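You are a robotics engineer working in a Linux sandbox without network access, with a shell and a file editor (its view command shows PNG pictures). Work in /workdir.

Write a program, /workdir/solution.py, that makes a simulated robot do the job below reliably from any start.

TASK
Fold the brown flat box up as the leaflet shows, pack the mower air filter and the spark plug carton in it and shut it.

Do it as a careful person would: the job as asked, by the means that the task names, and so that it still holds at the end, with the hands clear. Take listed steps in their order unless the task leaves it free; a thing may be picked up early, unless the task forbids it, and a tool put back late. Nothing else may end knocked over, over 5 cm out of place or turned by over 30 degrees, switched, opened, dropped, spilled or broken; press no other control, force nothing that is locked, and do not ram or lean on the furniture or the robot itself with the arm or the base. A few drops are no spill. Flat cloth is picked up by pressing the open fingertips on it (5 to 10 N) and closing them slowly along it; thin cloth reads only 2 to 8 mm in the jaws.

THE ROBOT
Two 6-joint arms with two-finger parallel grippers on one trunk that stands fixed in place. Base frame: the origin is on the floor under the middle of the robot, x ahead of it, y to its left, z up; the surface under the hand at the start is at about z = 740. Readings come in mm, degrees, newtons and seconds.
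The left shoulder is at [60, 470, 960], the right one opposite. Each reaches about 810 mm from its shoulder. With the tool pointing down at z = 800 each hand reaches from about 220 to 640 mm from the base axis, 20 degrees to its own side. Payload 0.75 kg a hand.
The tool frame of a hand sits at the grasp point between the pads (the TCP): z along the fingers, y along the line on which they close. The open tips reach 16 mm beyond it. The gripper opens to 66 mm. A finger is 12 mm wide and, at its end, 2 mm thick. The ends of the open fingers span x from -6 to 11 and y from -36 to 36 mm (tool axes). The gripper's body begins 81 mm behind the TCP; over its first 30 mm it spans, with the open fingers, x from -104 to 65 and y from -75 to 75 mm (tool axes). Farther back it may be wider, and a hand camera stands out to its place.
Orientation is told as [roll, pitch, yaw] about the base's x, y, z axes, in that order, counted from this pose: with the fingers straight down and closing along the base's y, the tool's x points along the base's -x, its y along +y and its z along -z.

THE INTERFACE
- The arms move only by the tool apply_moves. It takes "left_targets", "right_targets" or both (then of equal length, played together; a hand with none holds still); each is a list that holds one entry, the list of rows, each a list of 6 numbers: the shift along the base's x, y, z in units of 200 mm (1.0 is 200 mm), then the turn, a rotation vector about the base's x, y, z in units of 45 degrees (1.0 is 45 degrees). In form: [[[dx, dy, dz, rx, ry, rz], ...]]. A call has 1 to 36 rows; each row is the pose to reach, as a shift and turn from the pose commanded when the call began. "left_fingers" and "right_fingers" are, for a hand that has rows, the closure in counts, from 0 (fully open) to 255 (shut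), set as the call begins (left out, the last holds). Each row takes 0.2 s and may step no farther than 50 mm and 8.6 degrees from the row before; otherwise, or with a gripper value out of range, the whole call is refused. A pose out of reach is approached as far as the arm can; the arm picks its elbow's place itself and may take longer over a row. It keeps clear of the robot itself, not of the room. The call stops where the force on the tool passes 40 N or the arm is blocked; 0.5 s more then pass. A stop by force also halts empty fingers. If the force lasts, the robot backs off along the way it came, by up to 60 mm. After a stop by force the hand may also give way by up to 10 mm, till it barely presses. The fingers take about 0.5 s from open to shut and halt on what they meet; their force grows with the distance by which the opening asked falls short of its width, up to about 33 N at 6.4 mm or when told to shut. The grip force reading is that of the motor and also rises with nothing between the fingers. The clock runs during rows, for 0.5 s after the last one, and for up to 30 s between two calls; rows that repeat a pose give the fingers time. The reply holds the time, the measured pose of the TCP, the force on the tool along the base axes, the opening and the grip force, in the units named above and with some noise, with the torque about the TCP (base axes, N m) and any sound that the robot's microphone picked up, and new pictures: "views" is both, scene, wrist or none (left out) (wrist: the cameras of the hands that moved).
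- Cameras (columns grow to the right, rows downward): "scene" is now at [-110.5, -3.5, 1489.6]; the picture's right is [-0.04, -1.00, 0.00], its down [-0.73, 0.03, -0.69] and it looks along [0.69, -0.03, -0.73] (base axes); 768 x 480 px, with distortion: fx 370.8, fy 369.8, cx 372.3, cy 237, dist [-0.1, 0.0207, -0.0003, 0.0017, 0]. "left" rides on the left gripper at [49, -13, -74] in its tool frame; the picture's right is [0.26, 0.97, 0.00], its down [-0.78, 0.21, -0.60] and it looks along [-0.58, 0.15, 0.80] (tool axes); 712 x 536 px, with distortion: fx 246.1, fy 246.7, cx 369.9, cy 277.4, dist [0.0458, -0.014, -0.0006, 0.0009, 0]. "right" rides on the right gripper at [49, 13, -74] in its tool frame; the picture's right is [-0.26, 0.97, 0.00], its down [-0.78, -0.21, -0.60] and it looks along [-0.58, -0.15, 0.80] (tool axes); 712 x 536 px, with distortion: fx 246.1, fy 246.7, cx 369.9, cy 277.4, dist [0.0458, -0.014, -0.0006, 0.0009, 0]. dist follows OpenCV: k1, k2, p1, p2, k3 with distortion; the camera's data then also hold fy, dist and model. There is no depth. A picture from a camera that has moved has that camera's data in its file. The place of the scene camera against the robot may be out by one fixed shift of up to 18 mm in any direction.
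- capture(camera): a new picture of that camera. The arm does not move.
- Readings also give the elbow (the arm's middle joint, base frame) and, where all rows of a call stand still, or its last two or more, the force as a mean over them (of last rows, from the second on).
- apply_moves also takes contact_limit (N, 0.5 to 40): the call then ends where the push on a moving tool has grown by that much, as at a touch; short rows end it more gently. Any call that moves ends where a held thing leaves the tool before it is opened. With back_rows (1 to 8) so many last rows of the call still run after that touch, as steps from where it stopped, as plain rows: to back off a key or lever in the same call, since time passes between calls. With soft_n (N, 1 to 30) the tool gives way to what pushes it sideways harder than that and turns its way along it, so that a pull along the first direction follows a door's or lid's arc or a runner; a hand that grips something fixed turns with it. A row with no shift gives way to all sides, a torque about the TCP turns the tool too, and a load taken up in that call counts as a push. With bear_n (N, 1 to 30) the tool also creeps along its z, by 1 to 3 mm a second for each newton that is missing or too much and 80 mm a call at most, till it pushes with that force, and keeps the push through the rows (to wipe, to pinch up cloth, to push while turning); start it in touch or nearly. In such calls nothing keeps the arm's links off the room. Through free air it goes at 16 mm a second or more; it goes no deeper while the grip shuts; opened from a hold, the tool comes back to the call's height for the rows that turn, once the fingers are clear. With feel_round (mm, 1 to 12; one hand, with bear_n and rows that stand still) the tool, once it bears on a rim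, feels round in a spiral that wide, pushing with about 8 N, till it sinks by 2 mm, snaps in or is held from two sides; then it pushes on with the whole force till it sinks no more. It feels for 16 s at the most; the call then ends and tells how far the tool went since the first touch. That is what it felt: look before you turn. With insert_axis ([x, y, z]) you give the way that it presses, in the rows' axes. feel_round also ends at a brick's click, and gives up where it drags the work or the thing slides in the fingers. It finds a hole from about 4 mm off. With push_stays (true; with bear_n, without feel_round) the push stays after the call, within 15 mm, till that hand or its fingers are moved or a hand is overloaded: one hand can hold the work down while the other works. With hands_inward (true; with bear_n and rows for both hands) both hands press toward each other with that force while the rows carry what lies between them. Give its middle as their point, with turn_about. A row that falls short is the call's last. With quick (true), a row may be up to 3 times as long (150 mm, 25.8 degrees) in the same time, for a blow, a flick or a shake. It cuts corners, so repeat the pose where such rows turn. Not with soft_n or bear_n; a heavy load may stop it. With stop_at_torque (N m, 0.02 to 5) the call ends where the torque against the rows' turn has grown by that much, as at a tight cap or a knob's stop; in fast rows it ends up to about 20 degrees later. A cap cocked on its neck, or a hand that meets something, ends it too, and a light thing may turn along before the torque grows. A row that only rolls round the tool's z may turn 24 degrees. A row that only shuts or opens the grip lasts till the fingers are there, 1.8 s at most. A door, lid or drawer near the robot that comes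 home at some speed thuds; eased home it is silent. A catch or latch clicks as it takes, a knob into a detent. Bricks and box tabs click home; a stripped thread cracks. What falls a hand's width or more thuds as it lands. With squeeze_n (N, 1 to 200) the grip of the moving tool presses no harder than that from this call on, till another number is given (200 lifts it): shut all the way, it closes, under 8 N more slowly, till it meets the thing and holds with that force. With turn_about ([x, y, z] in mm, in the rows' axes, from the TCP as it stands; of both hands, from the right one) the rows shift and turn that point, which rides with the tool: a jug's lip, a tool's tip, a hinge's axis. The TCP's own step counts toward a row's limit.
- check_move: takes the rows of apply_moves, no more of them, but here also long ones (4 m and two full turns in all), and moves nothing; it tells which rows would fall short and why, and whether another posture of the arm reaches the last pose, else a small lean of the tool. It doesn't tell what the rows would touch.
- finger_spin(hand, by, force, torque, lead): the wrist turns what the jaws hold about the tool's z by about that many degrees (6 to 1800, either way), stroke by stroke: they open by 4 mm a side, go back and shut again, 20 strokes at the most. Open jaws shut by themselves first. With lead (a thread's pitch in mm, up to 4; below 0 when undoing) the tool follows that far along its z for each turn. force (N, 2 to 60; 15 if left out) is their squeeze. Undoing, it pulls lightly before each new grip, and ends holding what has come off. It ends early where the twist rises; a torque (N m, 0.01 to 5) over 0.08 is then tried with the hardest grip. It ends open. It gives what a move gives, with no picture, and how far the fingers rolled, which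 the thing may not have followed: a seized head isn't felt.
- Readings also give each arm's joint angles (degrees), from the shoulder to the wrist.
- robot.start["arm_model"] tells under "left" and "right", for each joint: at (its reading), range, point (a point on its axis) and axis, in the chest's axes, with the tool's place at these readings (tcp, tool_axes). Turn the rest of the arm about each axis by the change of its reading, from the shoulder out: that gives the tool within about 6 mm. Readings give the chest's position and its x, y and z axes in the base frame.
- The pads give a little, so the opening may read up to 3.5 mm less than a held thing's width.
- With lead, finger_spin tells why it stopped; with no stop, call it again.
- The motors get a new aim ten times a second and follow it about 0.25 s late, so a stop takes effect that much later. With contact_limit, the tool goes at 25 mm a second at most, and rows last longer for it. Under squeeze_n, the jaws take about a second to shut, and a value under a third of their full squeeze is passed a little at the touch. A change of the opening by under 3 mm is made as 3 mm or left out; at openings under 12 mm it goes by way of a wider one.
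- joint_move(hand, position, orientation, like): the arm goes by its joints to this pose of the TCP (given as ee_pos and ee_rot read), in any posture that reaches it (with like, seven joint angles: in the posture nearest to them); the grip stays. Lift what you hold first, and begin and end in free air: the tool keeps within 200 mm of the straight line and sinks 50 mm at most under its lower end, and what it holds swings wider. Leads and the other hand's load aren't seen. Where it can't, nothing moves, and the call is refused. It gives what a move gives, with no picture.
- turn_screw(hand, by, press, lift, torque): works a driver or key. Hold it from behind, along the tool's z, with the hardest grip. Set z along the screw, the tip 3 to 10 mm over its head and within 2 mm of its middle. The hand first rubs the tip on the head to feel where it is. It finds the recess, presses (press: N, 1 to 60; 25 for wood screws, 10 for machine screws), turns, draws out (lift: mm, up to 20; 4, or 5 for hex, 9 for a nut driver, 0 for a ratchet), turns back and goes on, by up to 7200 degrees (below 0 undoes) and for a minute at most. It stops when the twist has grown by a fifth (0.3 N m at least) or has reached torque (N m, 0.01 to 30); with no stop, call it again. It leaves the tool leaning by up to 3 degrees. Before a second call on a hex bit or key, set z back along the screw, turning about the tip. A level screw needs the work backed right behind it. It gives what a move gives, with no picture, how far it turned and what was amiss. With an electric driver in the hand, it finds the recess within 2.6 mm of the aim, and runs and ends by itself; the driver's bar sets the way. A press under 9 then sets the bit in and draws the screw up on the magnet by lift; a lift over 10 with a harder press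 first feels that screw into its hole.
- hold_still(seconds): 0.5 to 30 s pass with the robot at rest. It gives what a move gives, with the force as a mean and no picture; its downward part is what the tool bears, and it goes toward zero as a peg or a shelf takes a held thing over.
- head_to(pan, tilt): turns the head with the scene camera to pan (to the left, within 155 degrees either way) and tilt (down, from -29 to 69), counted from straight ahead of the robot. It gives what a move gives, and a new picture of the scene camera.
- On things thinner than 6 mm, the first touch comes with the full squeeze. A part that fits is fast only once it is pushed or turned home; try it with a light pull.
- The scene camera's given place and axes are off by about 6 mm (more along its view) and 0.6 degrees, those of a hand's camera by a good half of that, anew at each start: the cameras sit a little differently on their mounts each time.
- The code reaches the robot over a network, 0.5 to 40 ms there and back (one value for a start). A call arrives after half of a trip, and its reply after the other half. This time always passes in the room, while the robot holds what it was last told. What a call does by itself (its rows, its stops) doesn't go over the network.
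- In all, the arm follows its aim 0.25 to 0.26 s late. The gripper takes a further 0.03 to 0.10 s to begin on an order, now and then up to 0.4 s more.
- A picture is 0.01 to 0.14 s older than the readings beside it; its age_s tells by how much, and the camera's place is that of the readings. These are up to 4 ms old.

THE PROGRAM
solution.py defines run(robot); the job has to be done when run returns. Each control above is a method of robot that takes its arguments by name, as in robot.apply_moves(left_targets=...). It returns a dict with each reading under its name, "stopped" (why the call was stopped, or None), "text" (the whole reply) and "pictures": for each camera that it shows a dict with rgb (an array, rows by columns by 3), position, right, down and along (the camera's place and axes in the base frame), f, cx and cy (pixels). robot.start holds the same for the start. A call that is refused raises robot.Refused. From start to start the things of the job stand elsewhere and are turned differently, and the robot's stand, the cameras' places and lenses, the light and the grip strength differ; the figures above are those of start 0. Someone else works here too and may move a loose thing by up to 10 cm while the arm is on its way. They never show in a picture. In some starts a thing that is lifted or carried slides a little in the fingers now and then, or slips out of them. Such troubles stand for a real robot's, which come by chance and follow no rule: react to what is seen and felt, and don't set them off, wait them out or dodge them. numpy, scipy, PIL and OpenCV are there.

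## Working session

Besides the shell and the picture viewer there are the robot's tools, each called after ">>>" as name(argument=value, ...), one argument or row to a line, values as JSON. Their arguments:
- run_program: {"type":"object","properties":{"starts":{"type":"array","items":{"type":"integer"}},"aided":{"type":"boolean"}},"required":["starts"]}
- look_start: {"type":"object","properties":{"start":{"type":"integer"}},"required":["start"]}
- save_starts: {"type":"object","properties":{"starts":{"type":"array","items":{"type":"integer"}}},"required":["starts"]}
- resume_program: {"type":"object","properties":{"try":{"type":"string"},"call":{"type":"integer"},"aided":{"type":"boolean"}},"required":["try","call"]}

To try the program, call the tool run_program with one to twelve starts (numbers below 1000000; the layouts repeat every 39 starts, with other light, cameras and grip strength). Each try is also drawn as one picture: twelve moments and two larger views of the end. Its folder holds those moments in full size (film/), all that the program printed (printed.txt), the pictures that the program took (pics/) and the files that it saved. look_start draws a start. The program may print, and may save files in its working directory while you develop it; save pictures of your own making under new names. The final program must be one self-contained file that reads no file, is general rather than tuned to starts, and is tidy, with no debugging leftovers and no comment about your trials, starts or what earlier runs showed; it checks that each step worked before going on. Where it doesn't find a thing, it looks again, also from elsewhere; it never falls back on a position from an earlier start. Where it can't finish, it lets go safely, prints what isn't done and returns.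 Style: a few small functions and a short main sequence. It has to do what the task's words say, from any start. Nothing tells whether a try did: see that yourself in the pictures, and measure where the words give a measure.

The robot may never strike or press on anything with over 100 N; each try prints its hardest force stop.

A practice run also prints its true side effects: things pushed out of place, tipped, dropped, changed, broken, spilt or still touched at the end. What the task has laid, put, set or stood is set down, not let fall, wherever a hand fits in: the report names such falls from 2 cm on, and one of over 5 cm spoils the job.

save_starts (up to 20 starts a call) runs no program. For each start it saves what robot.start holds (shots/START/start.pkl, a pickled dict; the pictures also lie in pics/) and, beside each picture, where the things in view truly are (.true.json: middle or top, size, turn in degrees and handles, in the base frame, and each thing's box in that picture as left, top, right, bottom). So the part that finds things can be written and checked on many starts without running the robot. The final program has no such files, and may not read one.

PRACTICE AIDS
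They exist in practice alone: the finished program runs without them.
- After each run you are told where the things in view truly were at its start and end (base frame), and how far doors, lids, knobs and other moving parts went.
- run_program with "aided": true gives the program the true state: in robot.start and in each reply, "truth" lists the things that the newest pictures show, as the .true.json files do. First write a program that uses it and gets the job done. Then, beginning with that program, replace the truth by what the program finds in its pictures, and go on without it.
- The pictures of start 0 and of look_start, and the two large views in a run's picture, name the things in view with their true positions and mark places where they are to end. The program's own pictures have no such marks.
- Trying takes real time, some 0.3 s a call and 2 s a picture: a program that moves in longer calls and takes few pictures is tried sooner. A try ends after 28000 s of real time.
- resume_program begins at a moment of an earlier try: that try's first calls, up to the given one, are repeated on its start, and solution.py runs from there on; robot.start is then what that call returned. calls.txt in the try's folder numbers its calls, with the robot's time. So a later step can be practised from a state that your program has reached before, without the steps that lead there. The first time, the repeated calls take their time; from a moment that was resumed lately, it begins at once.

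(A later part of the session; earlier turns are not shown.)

View /workdir/tmp/sheet0.png

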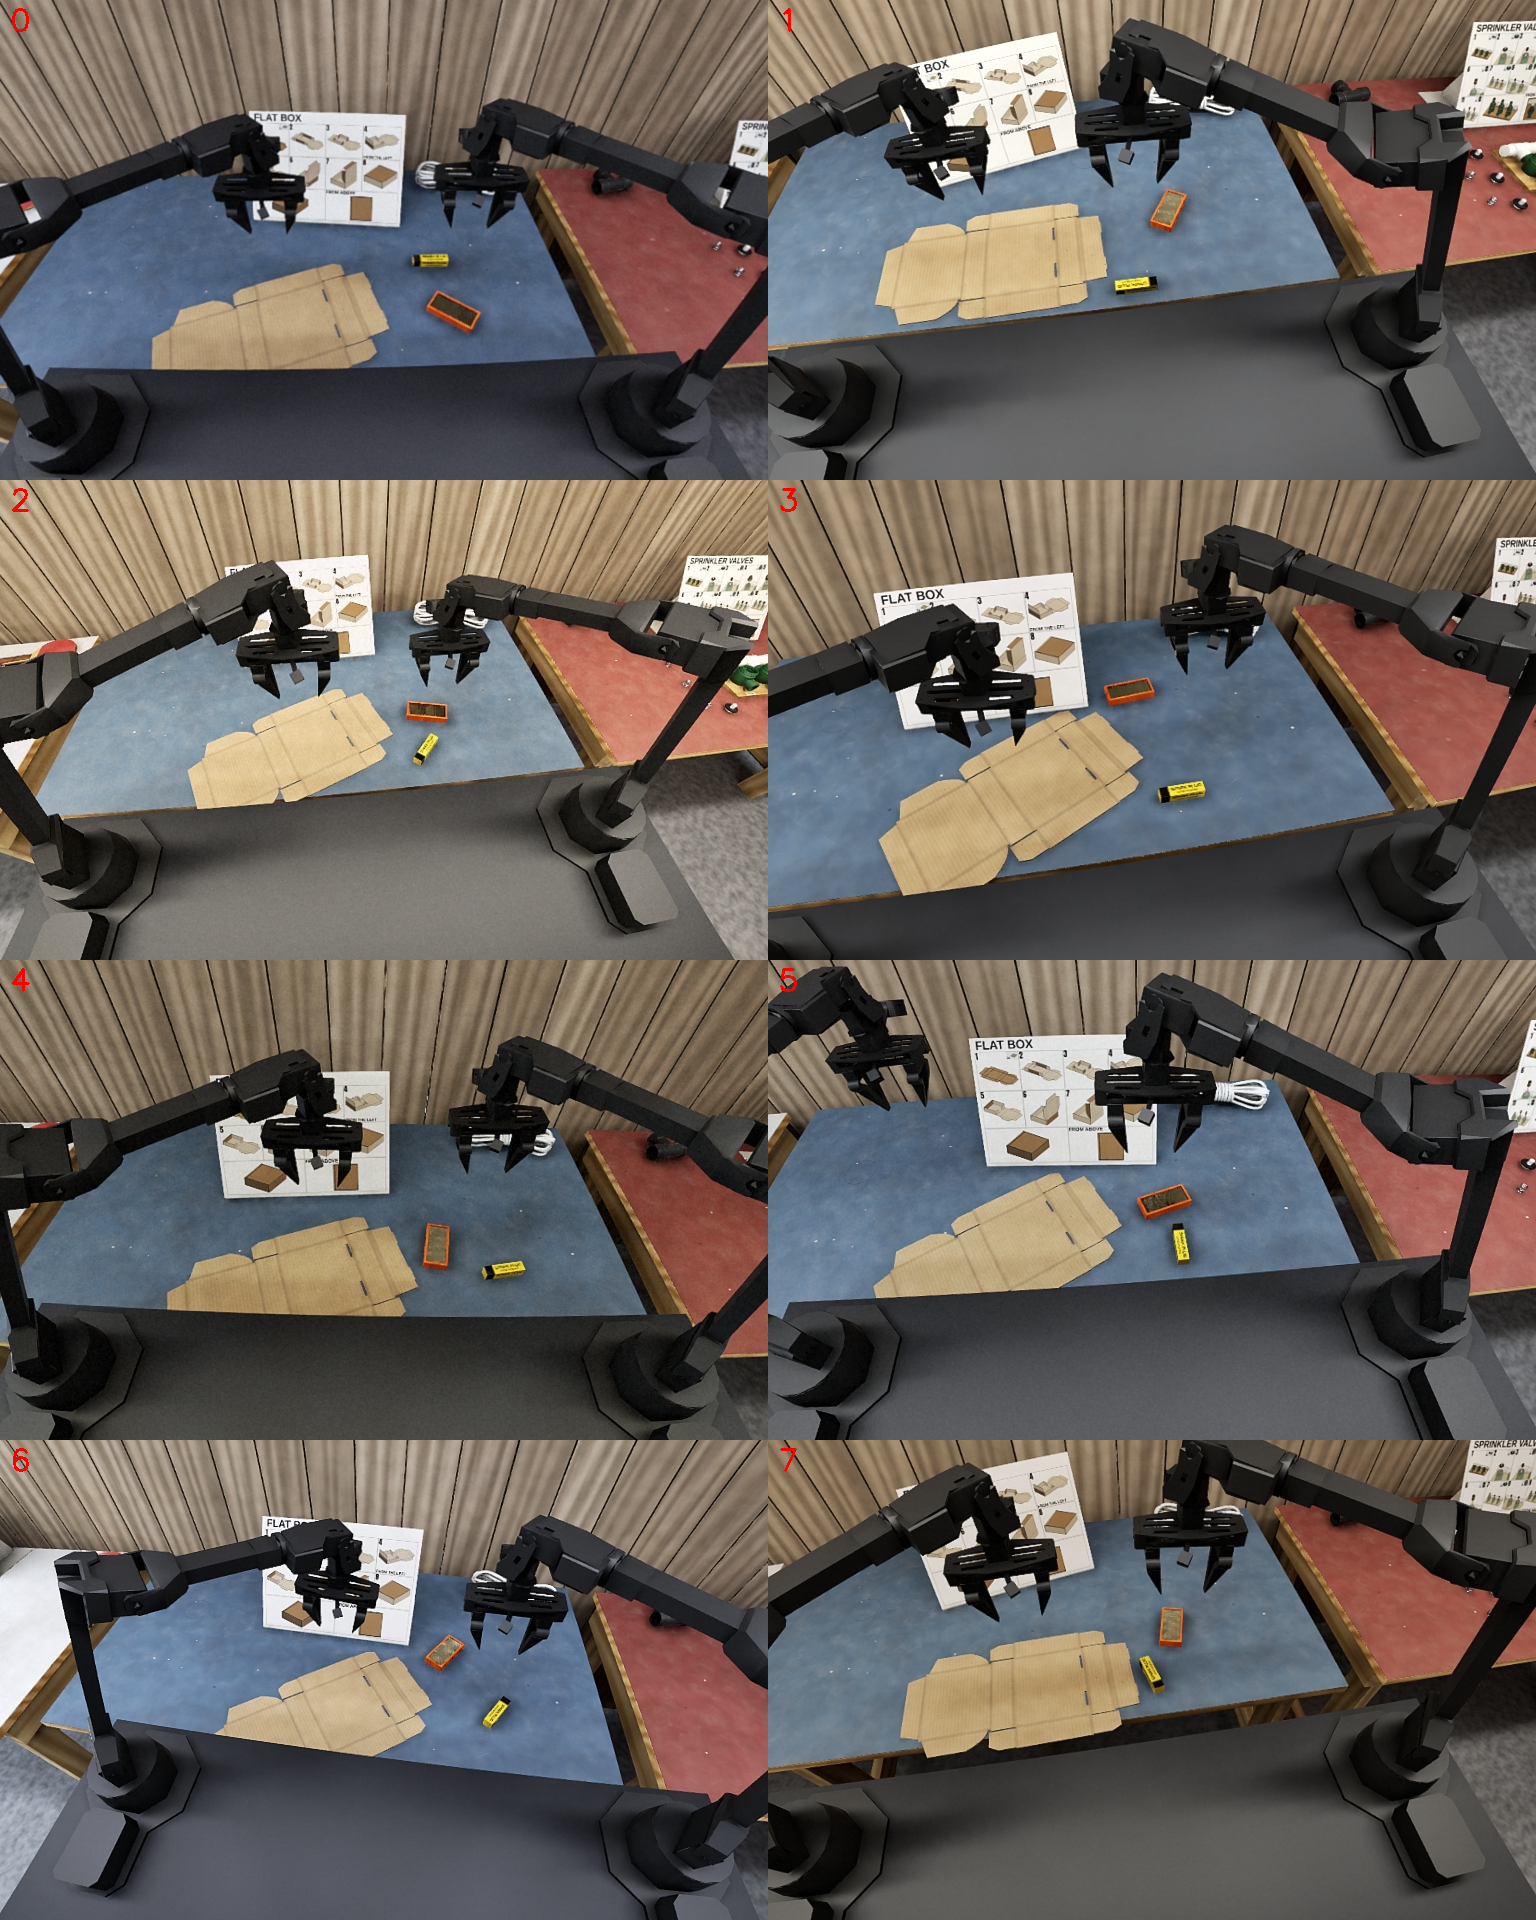

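View /workdir/tmp/sheet3.png

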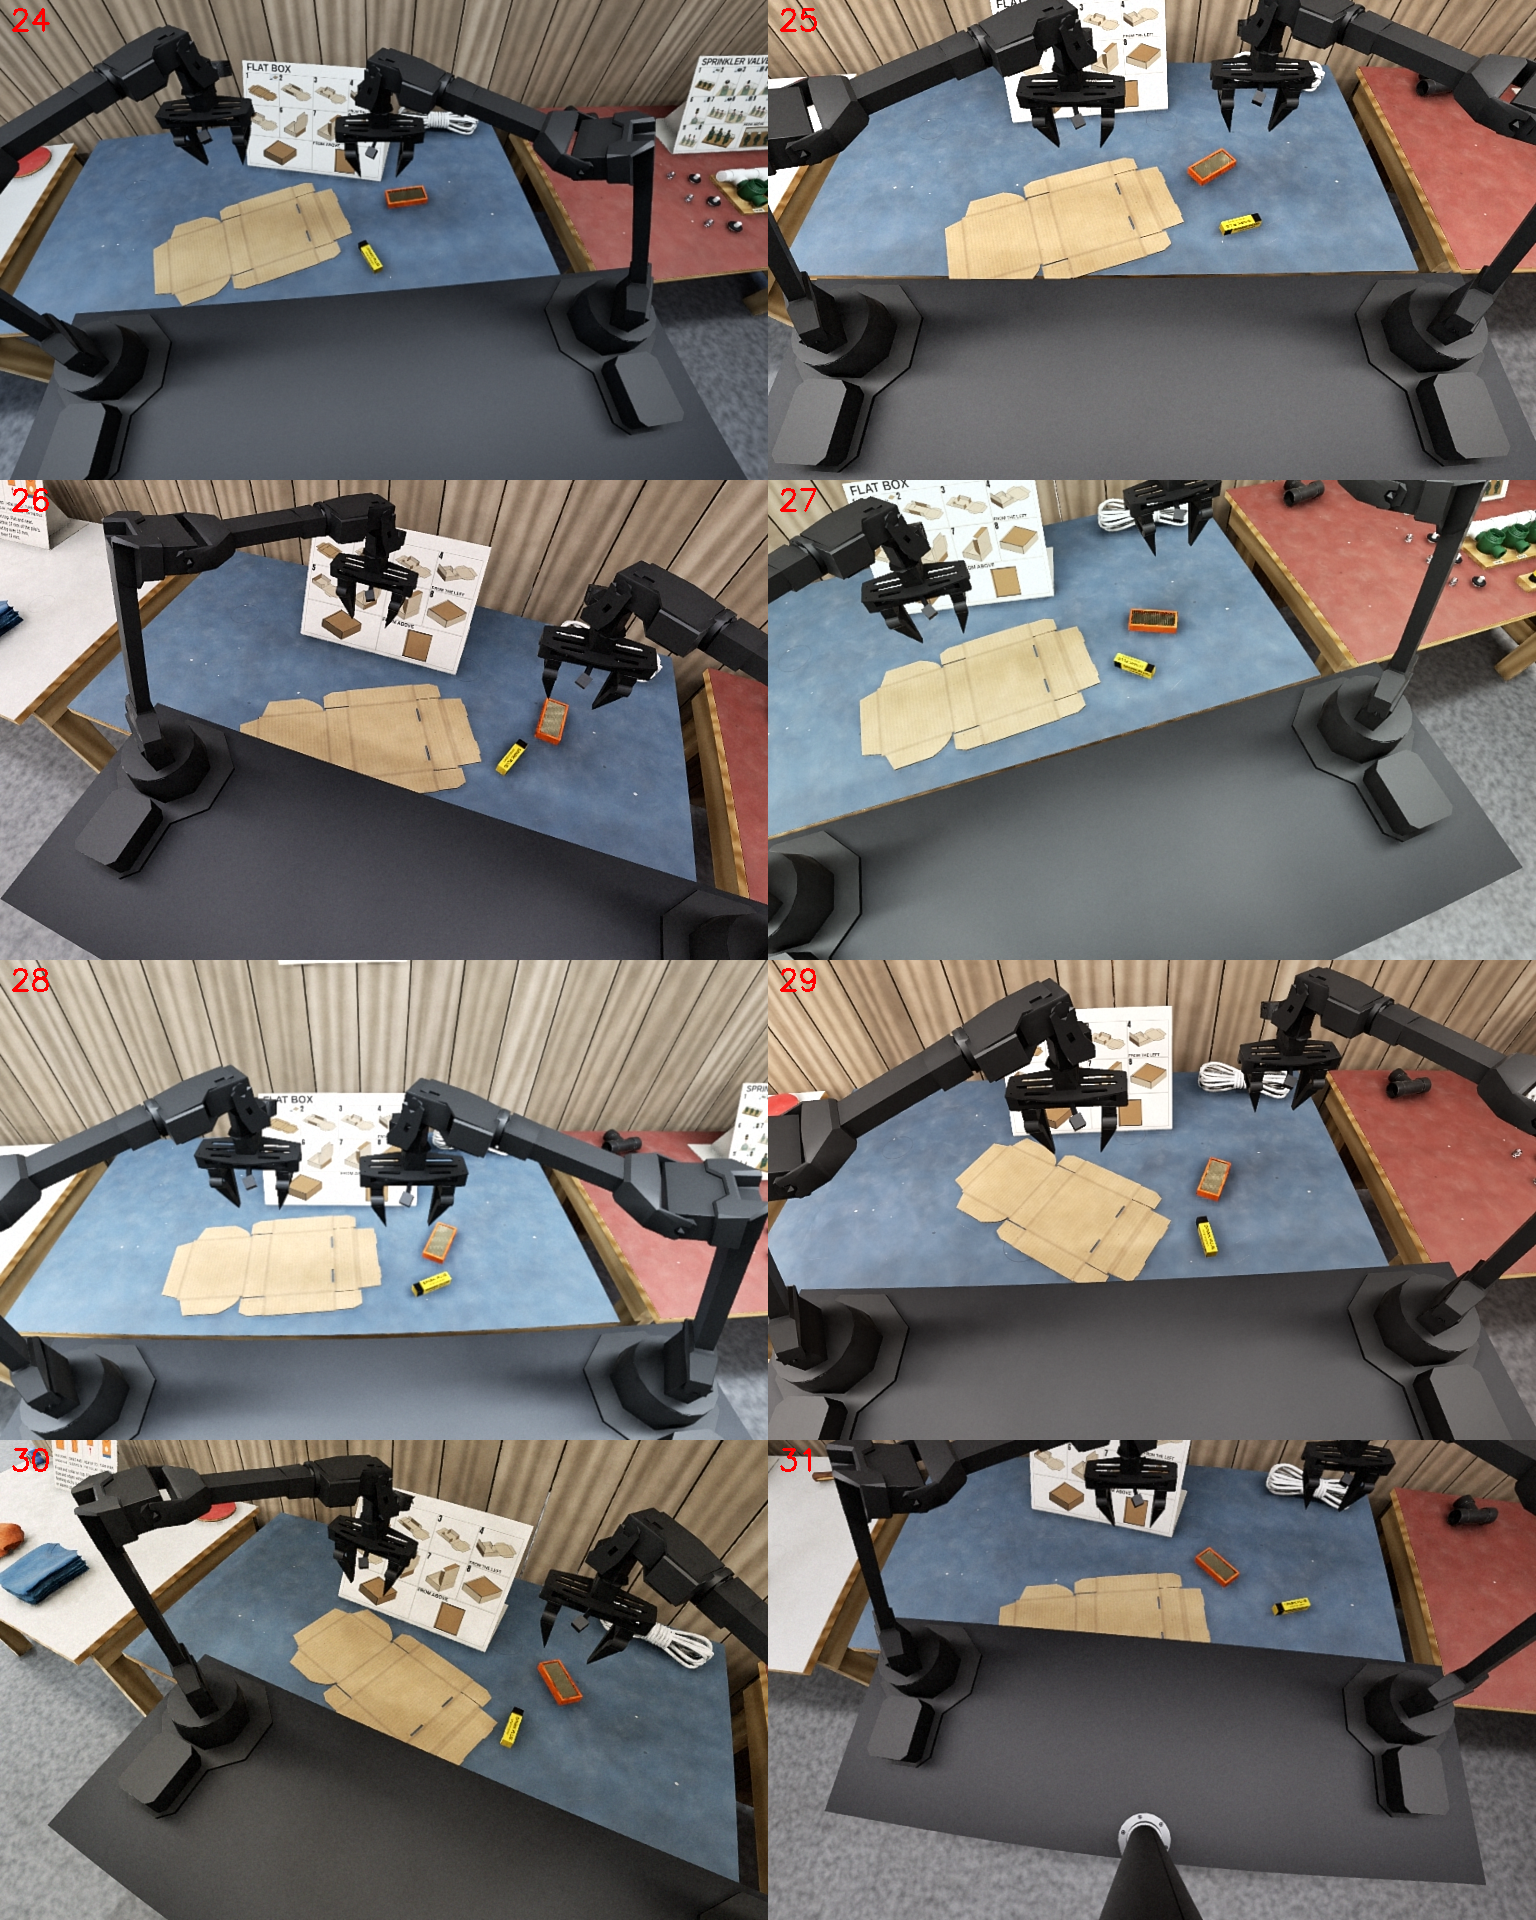

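```bash
cd /workdir; python3 -c "
import json,glob
for s in range(39):
  seen=set()
  for c in ('scene','left','right'):
    t=json.load(open(f'shots/{s}/pics/000_{c}.true.json'))['things']
    for x in t:
        if not x['name'].startswith(('brown','mower','spark')) and x['name'] not in seen:
            seen.add(x['name']); print(s,x)
"; python3 -c "
import json
t=json.load(open('shots/28/pics/000_scene.true.json'))['things']
for x in t: print(x)
"
```

```text
4 {'name': 'leaflet', 'centre': [635.0, 157.0, 873.0], 'size': [420.0, 193.0, 265.0], 'yaw': -86.0, 'tilt': 0, 'foot_top_z': [740.0, 1005.0], 'box': [207, 111, 389, 239]}
5 {'name': 'leaflet', 'centre': [640.0, 102.0, 873.0], 'size': [420.0, 193.0, 265.0], 'yaw': -94.0, 'tilt': 0, 'foot_top_z': [740.0, 1005.0], 'box': [198, 74, 389, 206]}
6 {'name': 'leaflet', 'centre': [663.0, 208.0, 873.0], 'size': [420.0, 193.0, 265.0], 'yaw': -92.0, 'tilt': 0, 'foot_top_z': [740.0, 1005.0], 'box': [260, 74, 424, 206]}
11 {'name': 'leaflet', 'centre': [610.0, 28.0, 873.0], 'size': [420.0, 193.0, 265.0], 'yaw': -88.0, 'tilt': 0, 'foot_top_z': [740.0, 1005.0], 'box': [151, 35, 368, 219]}
26 {'name': 'leaflet', 'centre': [651.0, 261.0, 873.0], 'size': [420.0, 193.0, 265.0], 'yaw': -90.0, 'tilt': 0, 'foot_top_z': [740.0, 1005.0], 'box': [300, 48, 493, 196]}
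30 {'name': 'leaflet', 'centre': [635.0, 277.0, 873.0], 'size': [420.0, 193.0, 265.0], 'yaw': -93.0, 'tilt': 0, 'foot_top_z': [740.0, 1005.0], 'box': [338, 48, 535, 212]}
31 {'name': 'leaflet', 'centre': [671.0, 186.0, 873.0], 'size': [420.0, 193.0, 265.0], 'yaw': -101.0, 'tilt': 0, 'foot_top_z': [740.0, 1005.0], 'box': [258, -27, 430, 100]}
31 {'name': 'hank of rope', 'centre': [750.0, -400.0, 784.0], 'size': [267.0, 87.0, 89.0], 'yaw': -98.0, 'tilt': 0, 'foot_top_z': [740.0, 829.0], 'box': [497, 23, 584, 70]}
34 {'name': 'leaflet', 'centre': [624.0, 62.0, 873.0], 'size': [420.0, 193.0, 265.0], 'yaw': -93.0, 'tilt': 0, 'foot_top_z': [740.0, 1005.0], 'box': [96, 8, 327, 183]}
{'name': 'brown flat box', 'centre': [420.0, 160.0, 741.0], 'size': [183.0, 163.0, 3.0], 'yaw': 4.0, 'tilt': 0, 'foot_top_z': [740.0, 743.0], 'box': [264, 269, 336, 337]}
{'name': 'mower air filter', 'centre': [460.0, -182.0, 750.0], 'size': [110.0, 52.0, 20.0], 'yaw': 152.0, 'tilt': 0, 'foot_top_z': [740.0, 760.0], 'box': [422, 262, 457, 304]}
{'name': 'brown flat box inside', 'top': [420.0, 162.0, 743.0], 'size': [156.0, 126.0], 'yaw': 4.0}
{'name': 'spark plug carton', 'centre': [340.0, -144.0, 751.0], 'size': [88.0, 22.0, 22.0], 'yaw': -68.0, 'tilt': 0, 'foot_top_z': [740.0, 762.0], 'box': [412, 312, 451, 337]}
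{'name': 'brown flat box left side', 'centre': [304.0, 152.0, 741.0], 'moves': 'turns', 'axis': [-0.07, 1.0, 0.0], 'pivot': [328.0, 154.0, 741.0], 'now': 0.0, 'shut_open': [90.0, 0.0], 'box': [263, 330, 336, 357]}
{'name': 'brown flat box left front ear', 'centre': [311.0, 45.0, 741.0], 'handles': [[323.0, 23.0, 741.0]], 'moves': 'turns', 'axis': [-1.0, -0.07, 0.0], 'pivot': [308.0, 74.0, 741.0], 'now': -0.0, 'shut_open': [90.0, 0.0], 'box': [335, 330, 362, 350]}
{'name': 'brown flat box left back ear', 'centre': [297.0, 258.0, 741.0], 'handles': [[305.0, 279.0, 741.0]], 'moves': 'turns', 'axis': [1.0, 0.07, 0.0], 'pivot': [298.0, 230.0, 741.0], 'now': 0.0, 'shut_open': [90.0, 0.0], 'box': [238, 337, 266, 357]}
{'name': 'brown flat box back wall', 'centre': [412.0, 266.0, 741.0], 'moves': 'turns', 'axis': [1.0, 0.07, 0.0], 'pivot': [414.0, 242.0, 741.0], 'now': -0.0, 'shut_open': [90.0, 0.0], 'box': [241, 274, 273, 338]}
{'name': 'brown flat box inner wall', 'centre': [431.0, -1.0, 741.0], 'handles': [[432.0, -17.0, 741.0]], 'moves': 'turns', 'axis': [-1.0, -0.07, 0.0], 'pivot': [429.0, 23.0, 741.0], 'now': 0.0, 'shut_open': [90.0, 0.0], 'box': [356, 269, 382, 328]}
{'name': 'brown flat box wall top', 'centre': [429.0, 26.0, 741.0], 'moves': 'turns', 'axis': [-1.0, -0.07, 0.0], 'pivot': [429.0, 30.0, 741.0], 'now': -0.0, 'shut_open': [90.0, 0.0], 'box': [353, 269, 360, 328]}
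{'name': 'brown flat box front wall', 'centre': [427.0, 54.0, 741.0], 'moves': 'turns', 'axis': [-1.0, -0.07, 0.0], 'pivot': [425.0, 79.0, 741.0], 'now': -0.0, 'shut_open': [90.0, 0.0], 'box': [334, 268, 358, 332]}
{'name': 'brown flat box left lid wing', 'centre': [300.0, 363.0, 741.0], 'handles': [[285.0, 373.0, 741.0]], 'moves': 'turns', 'axis': [-0.07, 1.0, 0.0], 'pivot': [319.0, 361.0, 741.0], 'now': 0.0, 'shut_open': [90.0, 0.0], 'box': [180, 334, 241, 357]}
{'name': 'brown flat box lid', 'centre': [406.0, 367.0, 741.0], 'moves': 'turns', 'axis': [1.0, 0.07, 0.0], 'pivot': [411.0, 291.0, 741.0], 'now': 0.0, 'shut_open': [90.0, 0.0], 'box': [175, 276, 253, 342]}
{'name': 'brown flat box right side', 'centre': [536.0, 168.0, 741.0], 'moves': 'turns', 'axis': [0.07, -1.0, 0.0], 'pivot': [511.0, 166.0, 741.0], 'now': 0.0, 'shut_open': [90.0, 0.0], 'box': [273, 255, 333, 274]}
{'name': 'brown flat box right back ear', 'centre': [528.0, 274.0, 741.0], 'handles': [[523.0, 294.0, 741.0]], 'moves': 'turns', 'axis': [1.0, 0.07, 0.0], 'pivot': [531.0, 246.0, 741.0], 'now': 0.0, 'shut_open': [90.0, 0.0], 'box': [251, 260, 275, 275]}
{'name': 'brown flat box right front ear', 'centre': [543.0, 61.0, 741.0], 'handles': [[540.0, 38.0, 741.0]], 'moves': 'turns', 'axis': [-1.0, -0.07, 0.0], 'pivot': [541.0, 90.0, 741.0], 'now': -0.0, 'shut_open': [90.0, 0.0], 'box': [332, 256, 356, 269]}
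```

```bash
cd /workdir; cat > solution.py <<'EOF'
import numpy as np, pickle, time
from scipy.spatial.transform import Rotation as Rot
R0=np.diag([-1.,1,-1])
def rot_of(rpy): return Rot.from_euler('xyz',rpy,degrees=True).as_matrix()@R0
class Arm:
    def __init__(s,robot,name):
        s.r=robot;s.n=name
        s.p=np.array(robot.start[name+'_ee_pos']);s.R=rot_of(robot.start[name+'_ee_rot'])
    def go(s,p,R=None,views='none',**kw):
        p=np.array(p,float);R=s.R if R is None else R
        rv=Rot.from_matrix(R@s.R.T).as_rotvec(degrees=True)
        n=int(max(np.linalg.norm(p-s.p)/35,np.linalg.norm(rv)/7,1))+1
        rows=[list(np.r_[(p-s.p)*k/n/200,rv*k/n/45]) for k in range(1,n+1)]
        rows+=[rows[-1]]*2
        o=s.r.apply_moves(**{s.n+'_targets':[rows]},views=views,**kw)
        s.p=p;s.R=R
        print(s.n,p,o['text'])
        return o
def run(robot):
    print(dir(robot))
    L=Arm(robot,'left');Rr=Arm(robot,'right')
    L.go([330,420,1000])
    Rr.go([330,-380,1000])
    o=robot.head_to(pan=10,tilt=42)
    print(o['text'])
    # camera looks forward
    o=L.go([440,230,950],rot_of([0,-25,0]),views='wrist')
    o=L.go([480,230,920],rot_of([0,-25,0]),views='wrist')
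    o=L.go([480,100,920],rot_of([0,-25,0]),views='wrist')
    o=L.go([480,100,980],rot_of([0,-35,0]),views='wrist')
    o=L.go([480,230,980],rot_of([0,-35,0]),views='wrist')
    o=L.go([420,160,900],rot_of([0,35,0]),views='wrist')
    print(robot.check_move(left_targets=[[[0,0,-0.5,0,0,0]]]))
EOF
```

```text
(no output)
```

>>> run_program(
  starts=[4],
  aided=true,
)

```text
start 4: the program ran to its end; ended at 18 s after 10 calls; force stops 0; side effects: none; picture: runs/003_start4/film.png
truly, at the start (base frame, mm): brown flat box middle [303.0, 89.0, 741.0], turned 20.0 degrees; mower air filter middle [387.0, -162.0, 750.0], turned -9.0 degrees; brown flat box inside top [302.0, 91.0, 743.0], turned 20.0 degrees; spark plug carton middle [323.0, -303.0, 751.0], turned -81.0 degrees; brown flat box right side middle [412.0, 129.0, 741.0], turned to 0.0 degrees (shut 90.0, open 0.0); brown flat box front wall middle [340.0, -11.0, 741.0], turned to -0.0 degrees (shut 90.0, open 0.0); brown flat box wall top middle [349.0, -37.0, 741.0], turned to -0.0 degrees (shut 90.0, open 0.0); brown flat box right front ear middle [449.0, 28.0, 741.0], turned to -0.0 degrees (shut 90.0, open 0.0); brown flat box back wall middle [266.0, 189.0, 741.0], turned to -0.0 degrees (shut 90.0, open 0.0); brown flat box inner wall middle [359.0, -62.0, 741.0], turned to -0.0 degrees (shut 90.0, open 0.0); brown flat box left side middle [194.0, 49.0, 741.0], turned to 0.0 degrees (shut 90.0, open 0.0); brown flat box right back ear middle [375.0, 228.0, 741.0], turned to 0.0 degrees (shut 90.0, open 0.0); brown flat box left front ear middle [231.0, -52.0, 741.0], turned to -0.0 degrees (shut 90.0, open 0.0); leaflet middle [635.0, 157.0, 873.0], turned -86.0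 degrees; brown flat box lid middle [231.0, 284.0, 741.0], turned to -0.0 degrees (shut 90.0, open 0.0); brown flat box right lid wing middle [330.0, 323.0, 741.0], turned to 0.0 degrees (shut 90.0, open 0.0)
truly, at the end (base frame, mm): brown flat box middle [303.0, 89.0, 741.0], turned 20.0 degrees; mower air filter middle [387.0, -162.0, 750.0], turned -9.0 degrees; brown flat box inside top [302.0, 91.0, 743.0], turned 20.0 degrees; spark plug carton middle [323.0, -303.0, 751.0], turned -81.0 degrees; brown flat box right side middle [412.0, 129.0, 741.0], turned to 0.0 degrees (shut 90.0, open 0.0); brown flat box right back ear middle [375.0, 228.0, 741.0], turned to 0.0 degrees (shut 90.0, open 0.0); brown flat box right front ear middle [449.0, 28.0, 741.0], turned to -0.0 degrees (shut 90.0, open 0.0); brown flat box back wall middle [266.0, 189.0, 741.0], turned to -0.0 degrees (shut 90.0, open 0.0); leaflet middle [635.0, 157.0, 873.0], turned -86.0 degrees; brown flat box front wall middle [340.0, -11.0, 741.0], turned to -0.0 degrees (shut 90.0, open 0.0); brown flat box right lid wing middle [330.0, 323.0, 741.0], turned to 0.0 degrees (shut 90.0, open 0.0); brown flat box wall top middle [349.0, -37.0, 741.0], turned to -0.0 degrees (shut 90.0, open 0.0); brown flat box lid middle [231.0, 284.0, 741.0], turned to -0.0 degrees (shut 90.0, open 0.0); brown flat box inner wall middle [359.0, -62.0, 741.0], turned to -0.0 degrees (shut 90.0, open 0.0); brown flat box left side middle [194.0, 49.0, 741.0], turned to 0.0 degrees (shut 90.0, open 0.0); brown flat box left back ear middle [158.0, 148.0, 741.0], turned to 0.0 degrees (shut 90.0, open 0.0)
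truly, parts that move: brown flat box right side turns from 90 (shut) to 0 (open) degrees: 0 at the start, 0 to 0 on the way, 0 at the end; brown flat box front wall turns from 90 (shut) to 0 (open) degrees: -0 at the start, -0 to -0 on the way, -0 at the end; brown flat box wall top turns from 90 (shut) to 0 (open) degrees: -0 at the start, -0 to -0 on the way, -0 at the end; brown flat box right front ear turns from 90 (shut) to 0 (open) degrees: -0 at the start, -0 to -0 on the way, -0 at the end; brown flat box back wall turns from 90 (shut) to 0 (open) degrees: -0 at the start, -0 to -0 on the way, -0 at the end; brown flat box inner wall turns from 90 (shut) to 0 (open) degrees: -0 at the start, -0 to -0 on the way, -0 at the end; brown flat box left side turns from 90 (shut) to 0 (open) degrees: 0 at the start, 0 to 0 on the way, 0 at the end; brown flat box right back ear turns from 90 (shut) to 0 (open) degrees: 0 at the start, 0 to 0 on the way, 0 at the end
1.0], 'size': [88.0, 22.0, 22.0], 'yaw': -81.0, 'tilt': 0, 'foot_top_z': [740.0, 762.0]}, {'name': 'brown flat box right side', 'centre': [412.0, 129.0, 741.0], 'moves': 'turns', 'axis': [0.35, -0.94, 0.0], 'pivot': [389.0, 121.0, 741.0], 'now': 0.0, 'shut_open': [90.0, 0.0]}, {'name': 'brown flat box right back ear', 'centre': [375.0, 228.0, 741.0], 'handles': [[364.0, 247.0, 741.0]], 'moves': 'turns', 'axis': [0.94, 0.35, 0.0], 'pivot': [386.0, 203.0, 741.0], 'now': 0.0, 'shut_open': [90.0, 0.0]}, {'name': 'brown flat box right front ear', 'centre': [449.0, 28.0, 741.0], 'handles': [[453.0, 6.0, 741.0]], 'moves': 'turns', 'axis': [-0.94, -0.35, 0.0], 'pivot': [440.0, 56.0, 741.0], 'now': -0.0, 'shut_open': [90.0, 0.0]}, {'name': 'brown flat box back wall', 'centre': [266.0, 189.0, 741.0], 'moves': 'turns',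 'axis': [0.94, 0.35, 0.0], 'pivot': [275.0, 166.0, 741.0], 'now': -0.0, 'shut_open': [90.0, 0.0]}, {'name': 'leaflet', 'centre': [635.0, 157.0, 873.0], 'size': [420.0, 193.0, 265.0], 'yaw': -86.0, 'tilt': 0, 'foot_top_z': [740.0, 1005.0]}, {'name': 'brown flat box front wall', 'centre': [340.0, -11.0, 741.0], 'moves': 'turns', 'axis': [-0.94, -0.35, 0.0], 'pivot': [331.0, 13.0, 741.0], 'now': -0.0, 'shut_open': [90.0, 0.0]}, {'name': 'brown flat box right lid wing', 'centre': [330.0, 323.0, 741.0], 'handles': [[339.0, 339.0, 741.0]], 'moves': 'turns', 'axis': [0.35, -0.94, 0.0], 'pivot': [313.0, 314.0, 741.0], 'now': 0.0, 'shut_open': [90.0, 0.0]}, {'name': 'brown flat box wall top', 'centre': [349.0, -37.0, 741.0], 'moves': 'turns', 'axis': [-0.94, -0.35, 0.0], 'pivot': [348.0, -33.0, 741.0], 'now': -0.0, 'shut_open': [90.0, 0.0]}, {'name': 'brown flat box lid', 'centre': [231.0, 284.0, 741.0], 'moves': 'turns', 'axis': [0.94, 0.35, 0.0], 'pivot': [258.0, 212.0, 741.0], 'now': -0.0, 'shut_open': [90.0, 0.0]}, {'name': 'brown flat box inner wall', 'centre': [359.0, -62.0, 741.0], 'handles': [[364.0, -78.0, 741.0]], 'moves': 'turns', 'axis': [-0.94, -0.35, 0.0], 'pivot': [351.0, -40.0, 741.0], 'now': -0.0, 'shut_open': [90.0, 0.0]}, {'name': 'brown flat box left side', 'centre': [194.0, 49.0, 741.0], 'moves': 'turns', 'axis': [-0.35, 0.94, 0.0], 'pivot': [217.0, 58.0, 741.0], 'now': 0.0, 'shut_open': [90.0, 0.0]}, {'name': 'brown flat box left back ear', 'centre': [158.0, 148.0, 741.0], 'handles': [[160.0, 171.0, 741.0]], 'moves': 'turns', 'axis': [0.94, 0.35, 0.0], 'pivot': [166.0, 122.0, 741.0], 'now': 0.0, 'shut_open': [90.0, 0.0]}], 'pictures': {}}
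```

```bash
cd /workdir; ls runs/003_start4 runs/003_start4/pics; cut -c1-300 runs/003_start4/printed.txt | head -70; tail -1 runs/003_start4/printed.txt | cut -c1-600; cat runs/003_start4/calls.txt | cut -c1-200
```

```text
runs/003_start4:
calls.txt
film
film.png
pics
printed.txt
solution.py

runs/003_start4/pics:
000_left.json
000_left.png
000_right.json
000_right.png
000_scene.json
000_scene.png
004_scene.json
004_scene.png
005_left.json
005_left.png
006_left.json
006_left.png
007_left.json
007_left.png
009_left.json
009_left.png
010_left.json
010_left.png
011_left.json
011_left.png
['Refused', '__class__', '__copy__', '__deepcopy__', '__delattr__', '__dict__', '__dir__', '__doc__', '__eq__', '__firstlineno__', '__format__', '__ge__', '__getattr__', '__getattribute__', '__getstate__', '__gt__', '__hash__', '__init__', '__init_subclass__', '__le__', '__lt__', '__module__', '__ne
left [ 330.  420. 1000.] clock: 3.0
left_ee_pos: [329.7, 420.4, 1003.6]
left_ee_rot: [-0.1, 1.2, -0.1]
left_contact_force: [5.6, -0.5, 0.7]
left_mean force: [6.06, -1.5, 2.25]
left_torque: [0.09, 0.21, -0.03]
left_grip_width: 66.1
left_grasp_force: 0.2
left_joint angles: [10.2, -14.0, 0.0, 116.0, 0.3, 79.3, 10.0]
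left_elbow: [44.8, 473.0, 1264.9]
right_ee_pos: [365.9, -203.3, 1025.3]
right_ee_rot: [-0.3, 0.4, 0.1]
right_contact_force: [1.6, 2.4, 1.2]
right_mean force: [2.13, 2.17, 1.29]
right_torque: [-0.12, 0.1, 0.04]
right_grip_width: 66.1
right_grasp_force: 0.0
right_joint angles: [41.1, 9.5, 0.0, 84.5, 0.1, 86.5, 40.9]
right_elbow: [142.2, -399.1, 1246.2]
left joints allow a turn about the tool's z of: [180.0, -160.0]
chest position: [-0.0, -0.0, 960.2]
chest axes: [[1.0, 0.0, 0.0], [0.0, 1.0, 0.0], [0.0, 0.0, 1.0]]
head pan, tilt: [0.1, 48.2]
right [ 330. -380. 1000.] clock: 5.1
left_ee_pos: [329.4, 420.5, 1003.4]
left_ee_rot: [-0.1, 1.2, -0.1]
left_contact_force: [4.7, -0.8, 1.8]
left_mean force: [5.31, -1.28, 1.97]
left_torque: [0.06, 0.14, 0.03]
left_grip_width: 66.1
left_grasp_force: 0.1
left_joint angles: [10.2, -14.1, 0.0, 116.1, 0.3, 79.3, 10.0]
left_elbow: [44.8, 473.0, 1264.9]
right_ee_pos: [329.6, -377.3, 1000.6]
right_ee_rot: [0.0, 1.2, 0.2]
right_contact_force: [5.8, 1.9, 1.5]
right_mean force: [5.89, 2.38, 1.36]
right_torque: [0.01, 0.1, 0.01]
right_grip_width: 66.1
right_grasp_force: 0.2
right_joint angles: [18.7, -11.9, 0.0, 114.5, 0.4, 78.5, 18.4]
right_elbow: [56.9, -470.9, 1266.0]
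right joints allow a turn about the tool's z of: [150.0, -190.0]
chest position: [-0.0, -0.0, 960.2]
chest axes: [[1.0, 0.0, 0.0], [0.0, 1.0, 0.0], [0.0, 0.0, 1.0]]
head pan, tilt: [0.1, 48.2]
clock: 6.2
left_ee_pos: [329.2, 420.6, 1003.3]
left_ee_rot: [-0.1, 1.2, 0.0]
left_contact_force: [5.5, -1.1, 1.1]
left_torque: [0.06, 0.16, 0.05]
left_grip_width: 66.1
left_grasp_force: 0.0
left_joint angles: [10.2, -14.1, 0.0, 116.1, 0.3, 79.2, 10.0]
left_elbow: [44.8, 473.0, 1264.9]
right_ee_pos: [329.4, -377.4, 1000.5]
right_ee_rot: [0.0, 1.2, 0.2]
right_contact_force: [4.7, 2.9, 1.1]
right_torque: [0.0, 0.06, -0.04]
right_grip_width: 66.1
right_grasp_force: 0.1
right_joint angles: [18.7, -11.9, 0.0, 114.6, 0.4, 78.5, 18.4]
right_elbow: [56.9, -470.9, 1266.0]
chest position: [-0.0, -0.0, 960.2]
chest axes: [[1.0, 0.0, 0.0], [0.0, 1.0, 0.0], [0.0, 0.0, 1.0]]
head pan, tilt: [9.9, 42.0]
left [440. 230. 950.] clock: 8.5
left_ee_pos: [436.7, 235.0, 954.8]
left_ee_rot: [-0.6, -24.6, 0.1]
{'stopped': None, 'text': 'every row is in reach', 'every row is in reach': '', 'truth': [{'name': 'brown flat box', 'centre': [303.0, 89.0, 741.0], 'size': [183.0, 163.0, 3.0], 'yaw': 20.0, 'tilt': 0, 'foot_top_z': [740.0, 743.0]}, {'name': 'mower air filter', 'centre': [387.0, -162.0, 750.0], 'size': [110.0, 52.0, 20.0], 'yaw': -9.0, 'tilt': 0, 'foot_top_z': [740.0, 760.0]}, {'name': 'brown flat box inside', 'top': [302.0, 91.0, 743.0], 'size': [156.0, 126.0], 'yaw': 20.0}, {'name': 'spark plug carton', 'centre': [323.0, -303.0, 751.0], 'size': [88.0, 22.0, 22.0], 'yaw': -81.0, 'tilt': 0, 'f
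1 3.0 s apply_moves
2 5.1 s apply_moves
3 6.2 s head_to
4 8.5 s apply_moves
5 9.8 s apply_moves
6 11.6 s apply_moves
7 12.9 s apply_moves
8 14.6 s apply_moves
9 17.8 s apply_moves
10 17.8 s check_move
```

```bash
cd /workdir; python3 -c "
import cv2,numpy as np
d='runs/003_start4/pics/'
a=[cv2.rotate(cv2.imread(d+f'{k:03d}_left.png'),cv2.ROTATE_180) for k in (5,6,7,9,10,11)]
cv2.imwrite('tmp/a.png',np.vstack([np.hstack(a[0:2]),np.hstack(a[2:4]),np.hstack(a[4:6])]))
s=cv2.imread(d+'004_scene.png')
cv2.imwrite('tmp/b.png',cv2.resize(s[110:310,250:490],None,fx=5,fy=5,interpolation=cv2.INTER_CUBIC))
"
```

```text
(no output)
```

View /workdir/tmp/a.png

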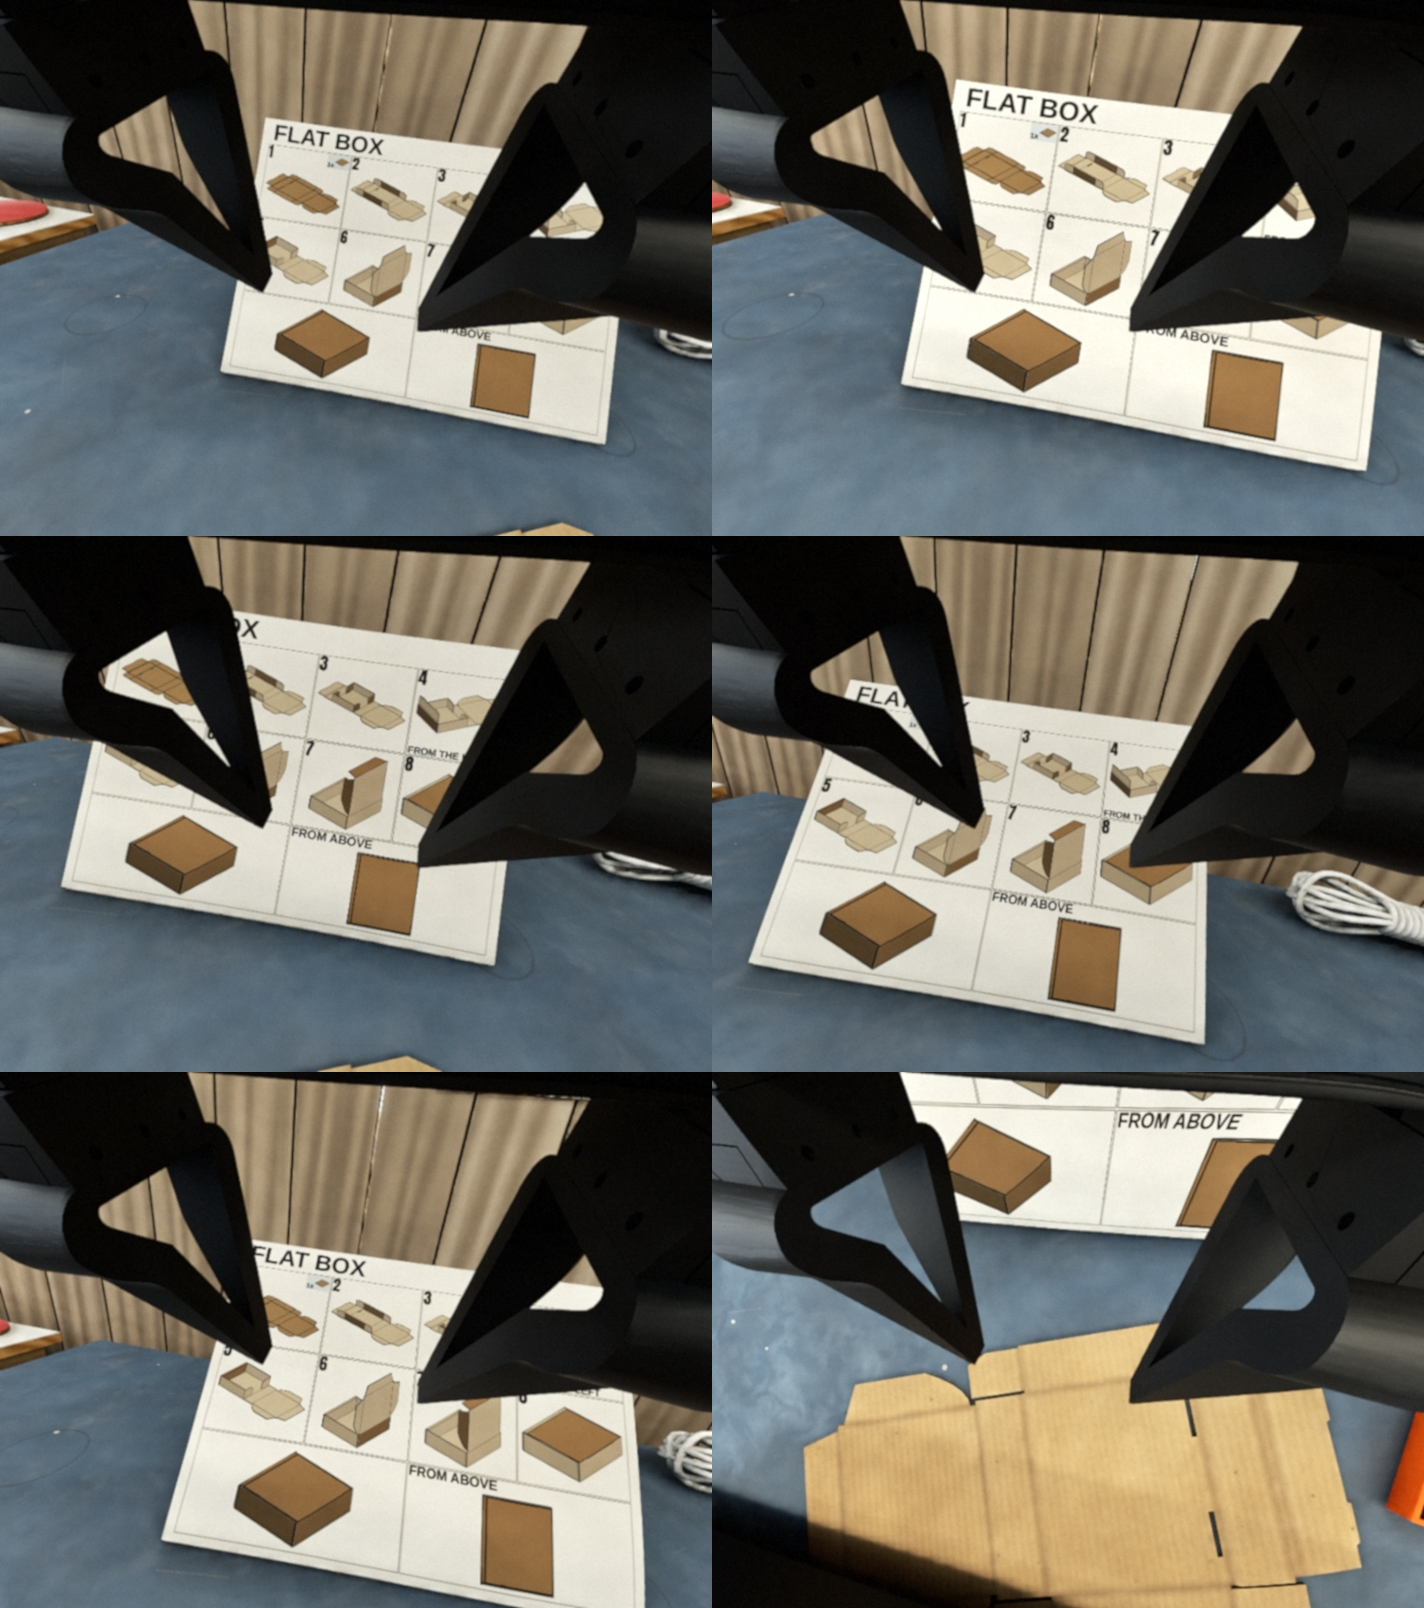

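View /workdir/tmp/b.png

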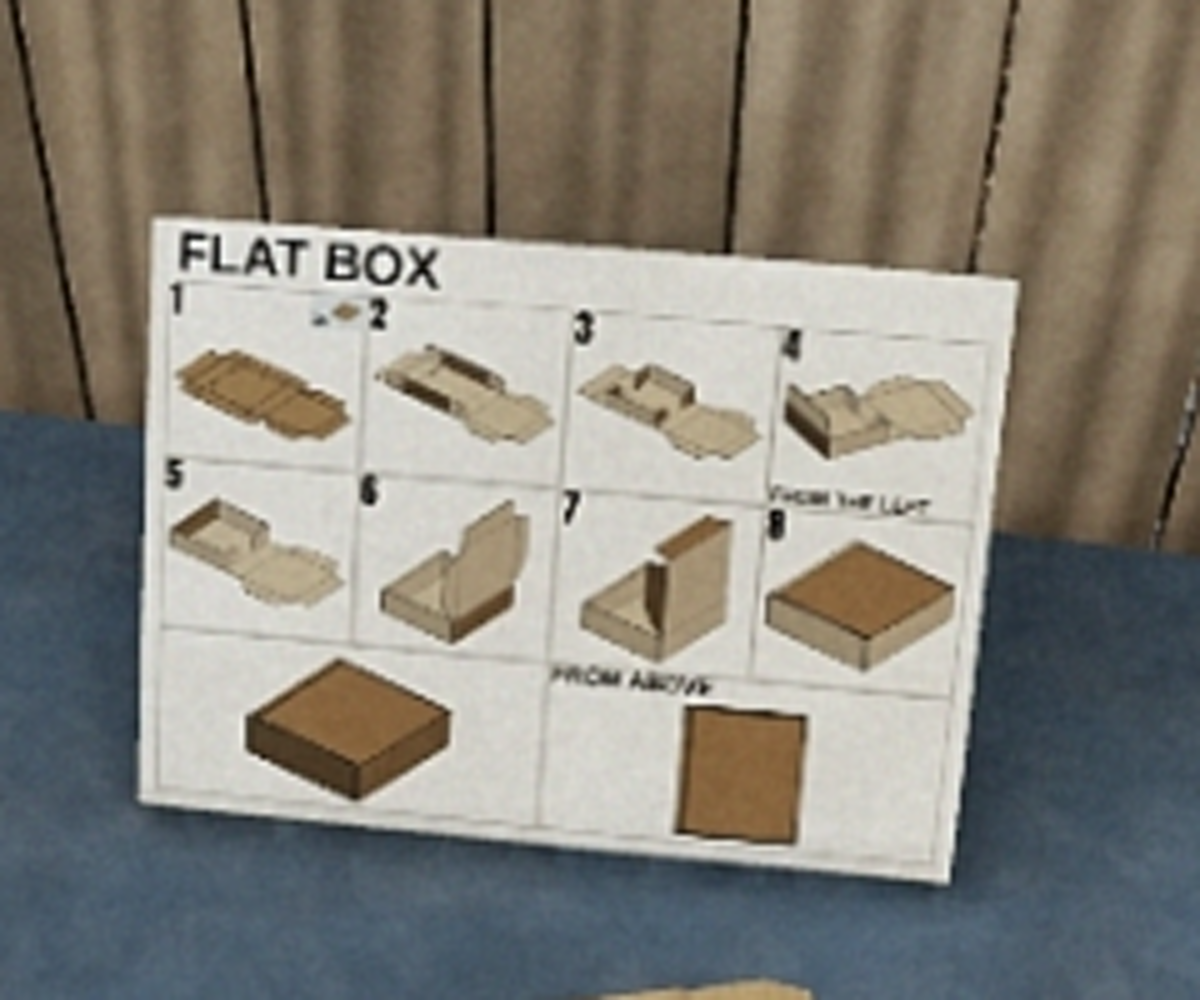

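```bash
cd /workdir; pip list 2>/dev/null | head -40; which gcc g++ cc; mkdir -p dev; cat > dev/lib0.py <<'EOF'
import numpy as np, pickle, time, cv2
from scipy.spatial.transform import Rotation as Rot
np.set_printoptions(precision=1,suppress=True,linewidth=200)
R0=np.diag([-1.,1,-1])
def rot_of(rpy): return Rot.from_euler('xyz',rpy,degrees=True).as_matrix()@R0
def Rz(a): return Rot.from_euler('z',a,degrees=True).as_matrix()
def Rx(a): return Rot.from_euler('x',a,degrees=True).as_matrix()
def Ry(a): return Rot.from_euler('y',a,degrees=True).as_matrix()
LOG=[]
TXT=open('log.txt','w')
def log(*a):
    print(*a,file=TXT); TXT.flush()
def keep(tag,o):
    LOG.append((tag,o))
def dump():
    pickle.dump(LOG,open('log.pkl','wb'))
def truth(o):
    return {t['name'].replace('brown flat box','box').strip():t for t in o.get('truth',[])}
def angles(o):
    t=truth(o)
    s=' '.join(f"{k[4:].replace('right','R').replace('left','L').replace(' ','')}={v['now']:.0f}" for k,v in sorted(t.items()) if 'now' in v and abs(v['now'])>0.5)
    b=t.get('box')
    return (f"box {b['centre']} {b['yaw']} t{b['tilt']} " if b else '')+s
class Arm:
    def __init__(s,robot,name):
        s.r=robot;s.n=name
        s.p=np.array(robot.start[name+'_ee_pos']);s.R=rot_of(robot.start[name+'_ee_rot'])
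    def rows(s,p,R,step=35,rstep=7):
        rv=Rot.from_matrix(R@s.R.T).as_rotvec(degrees=True)
        n=int(max(np.linalg.norm(p-s.p)/step,np.linalg.norm(rv)/rstep,0))+1
        return [list(np.r_[(p-s.p)*k/n/200,rv*k/n/45]) for k in range(1,n+1)]
    def go(s,p,R=None,views='none',step=35,hold=2,fingers=None,tag='',**kw):
        p=np.array(p,float);R=s.R if R is None else R
        rows=s.rows(p,R,step)
        rows+=[rows[-1]]*hold
        if fingers is not None: kw[s.n+'_fingers']=fingers
        o=s.r.apply_moves(**{s.n+'_targets':[rows]},views=views,**kw)
        s.p=p;s.R=R
        s.o=o
        n=s.n
        log(tag,n,'cmd',p,'at',np.array(o[n+'_ee_pos']),o[n+'_ee_rot'],'F',o.get(n+'_mean force',o[n+'_contact_force']),'w',o[n+'_grip_width'],o['stopped'] or '',angles(o))
        keep(tag,o)
        return o
EOF
cat > dev/e1.py <<'EOF'
def run(robot):
    L=Arm(robot,'left');Rr=Arm(robot,'right')
    keep('start',robot.start)
    Rr.go([330,-380,1000])
    for y in (40,160,280,400):
        L.go([470,y,860],rot_of([0,30,0]),views='wrist',tag='blank')
    L.go([490,220,980],rot_of([0,25,0]),views='wrist',tag='blank')
    # gripper pictures
    L.go([420,40,960],rot_of([0,0,0]),fingers=0)
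    Rr.go([400,-150,1040],Rx(60)@rot_of([0,0,90]),views='both',tag='grip')
    for a in (45,90,135):
        L.go([420,40,960],rot_of([0,0,-a]),fingers=0)
        keep('grip',robot.capture(camera='right'))
    L.go([420,40,960],rot_of([0,0,-90]),fingers=255,views='both')
    keep('grip',robot.capture(camera='right'))
    dump()
EOF
cat dev/lib0.py dev/e1.py > solution.py
```

```text
which: no gcc in (/usr/local/sbin:/usr/local/bin:/usr/sbin:/usr/bin:/sbin:/bin)
which: no g++ in (/usr/local/sbin:/usr/local/bin:/usr/sbin:/usr/bin:/sbin:/bin)
which: no cc in (/usr/local/sbin:/usr/local/bin:/usr/sbin:/usr/bin:/sbin:/bin)
```

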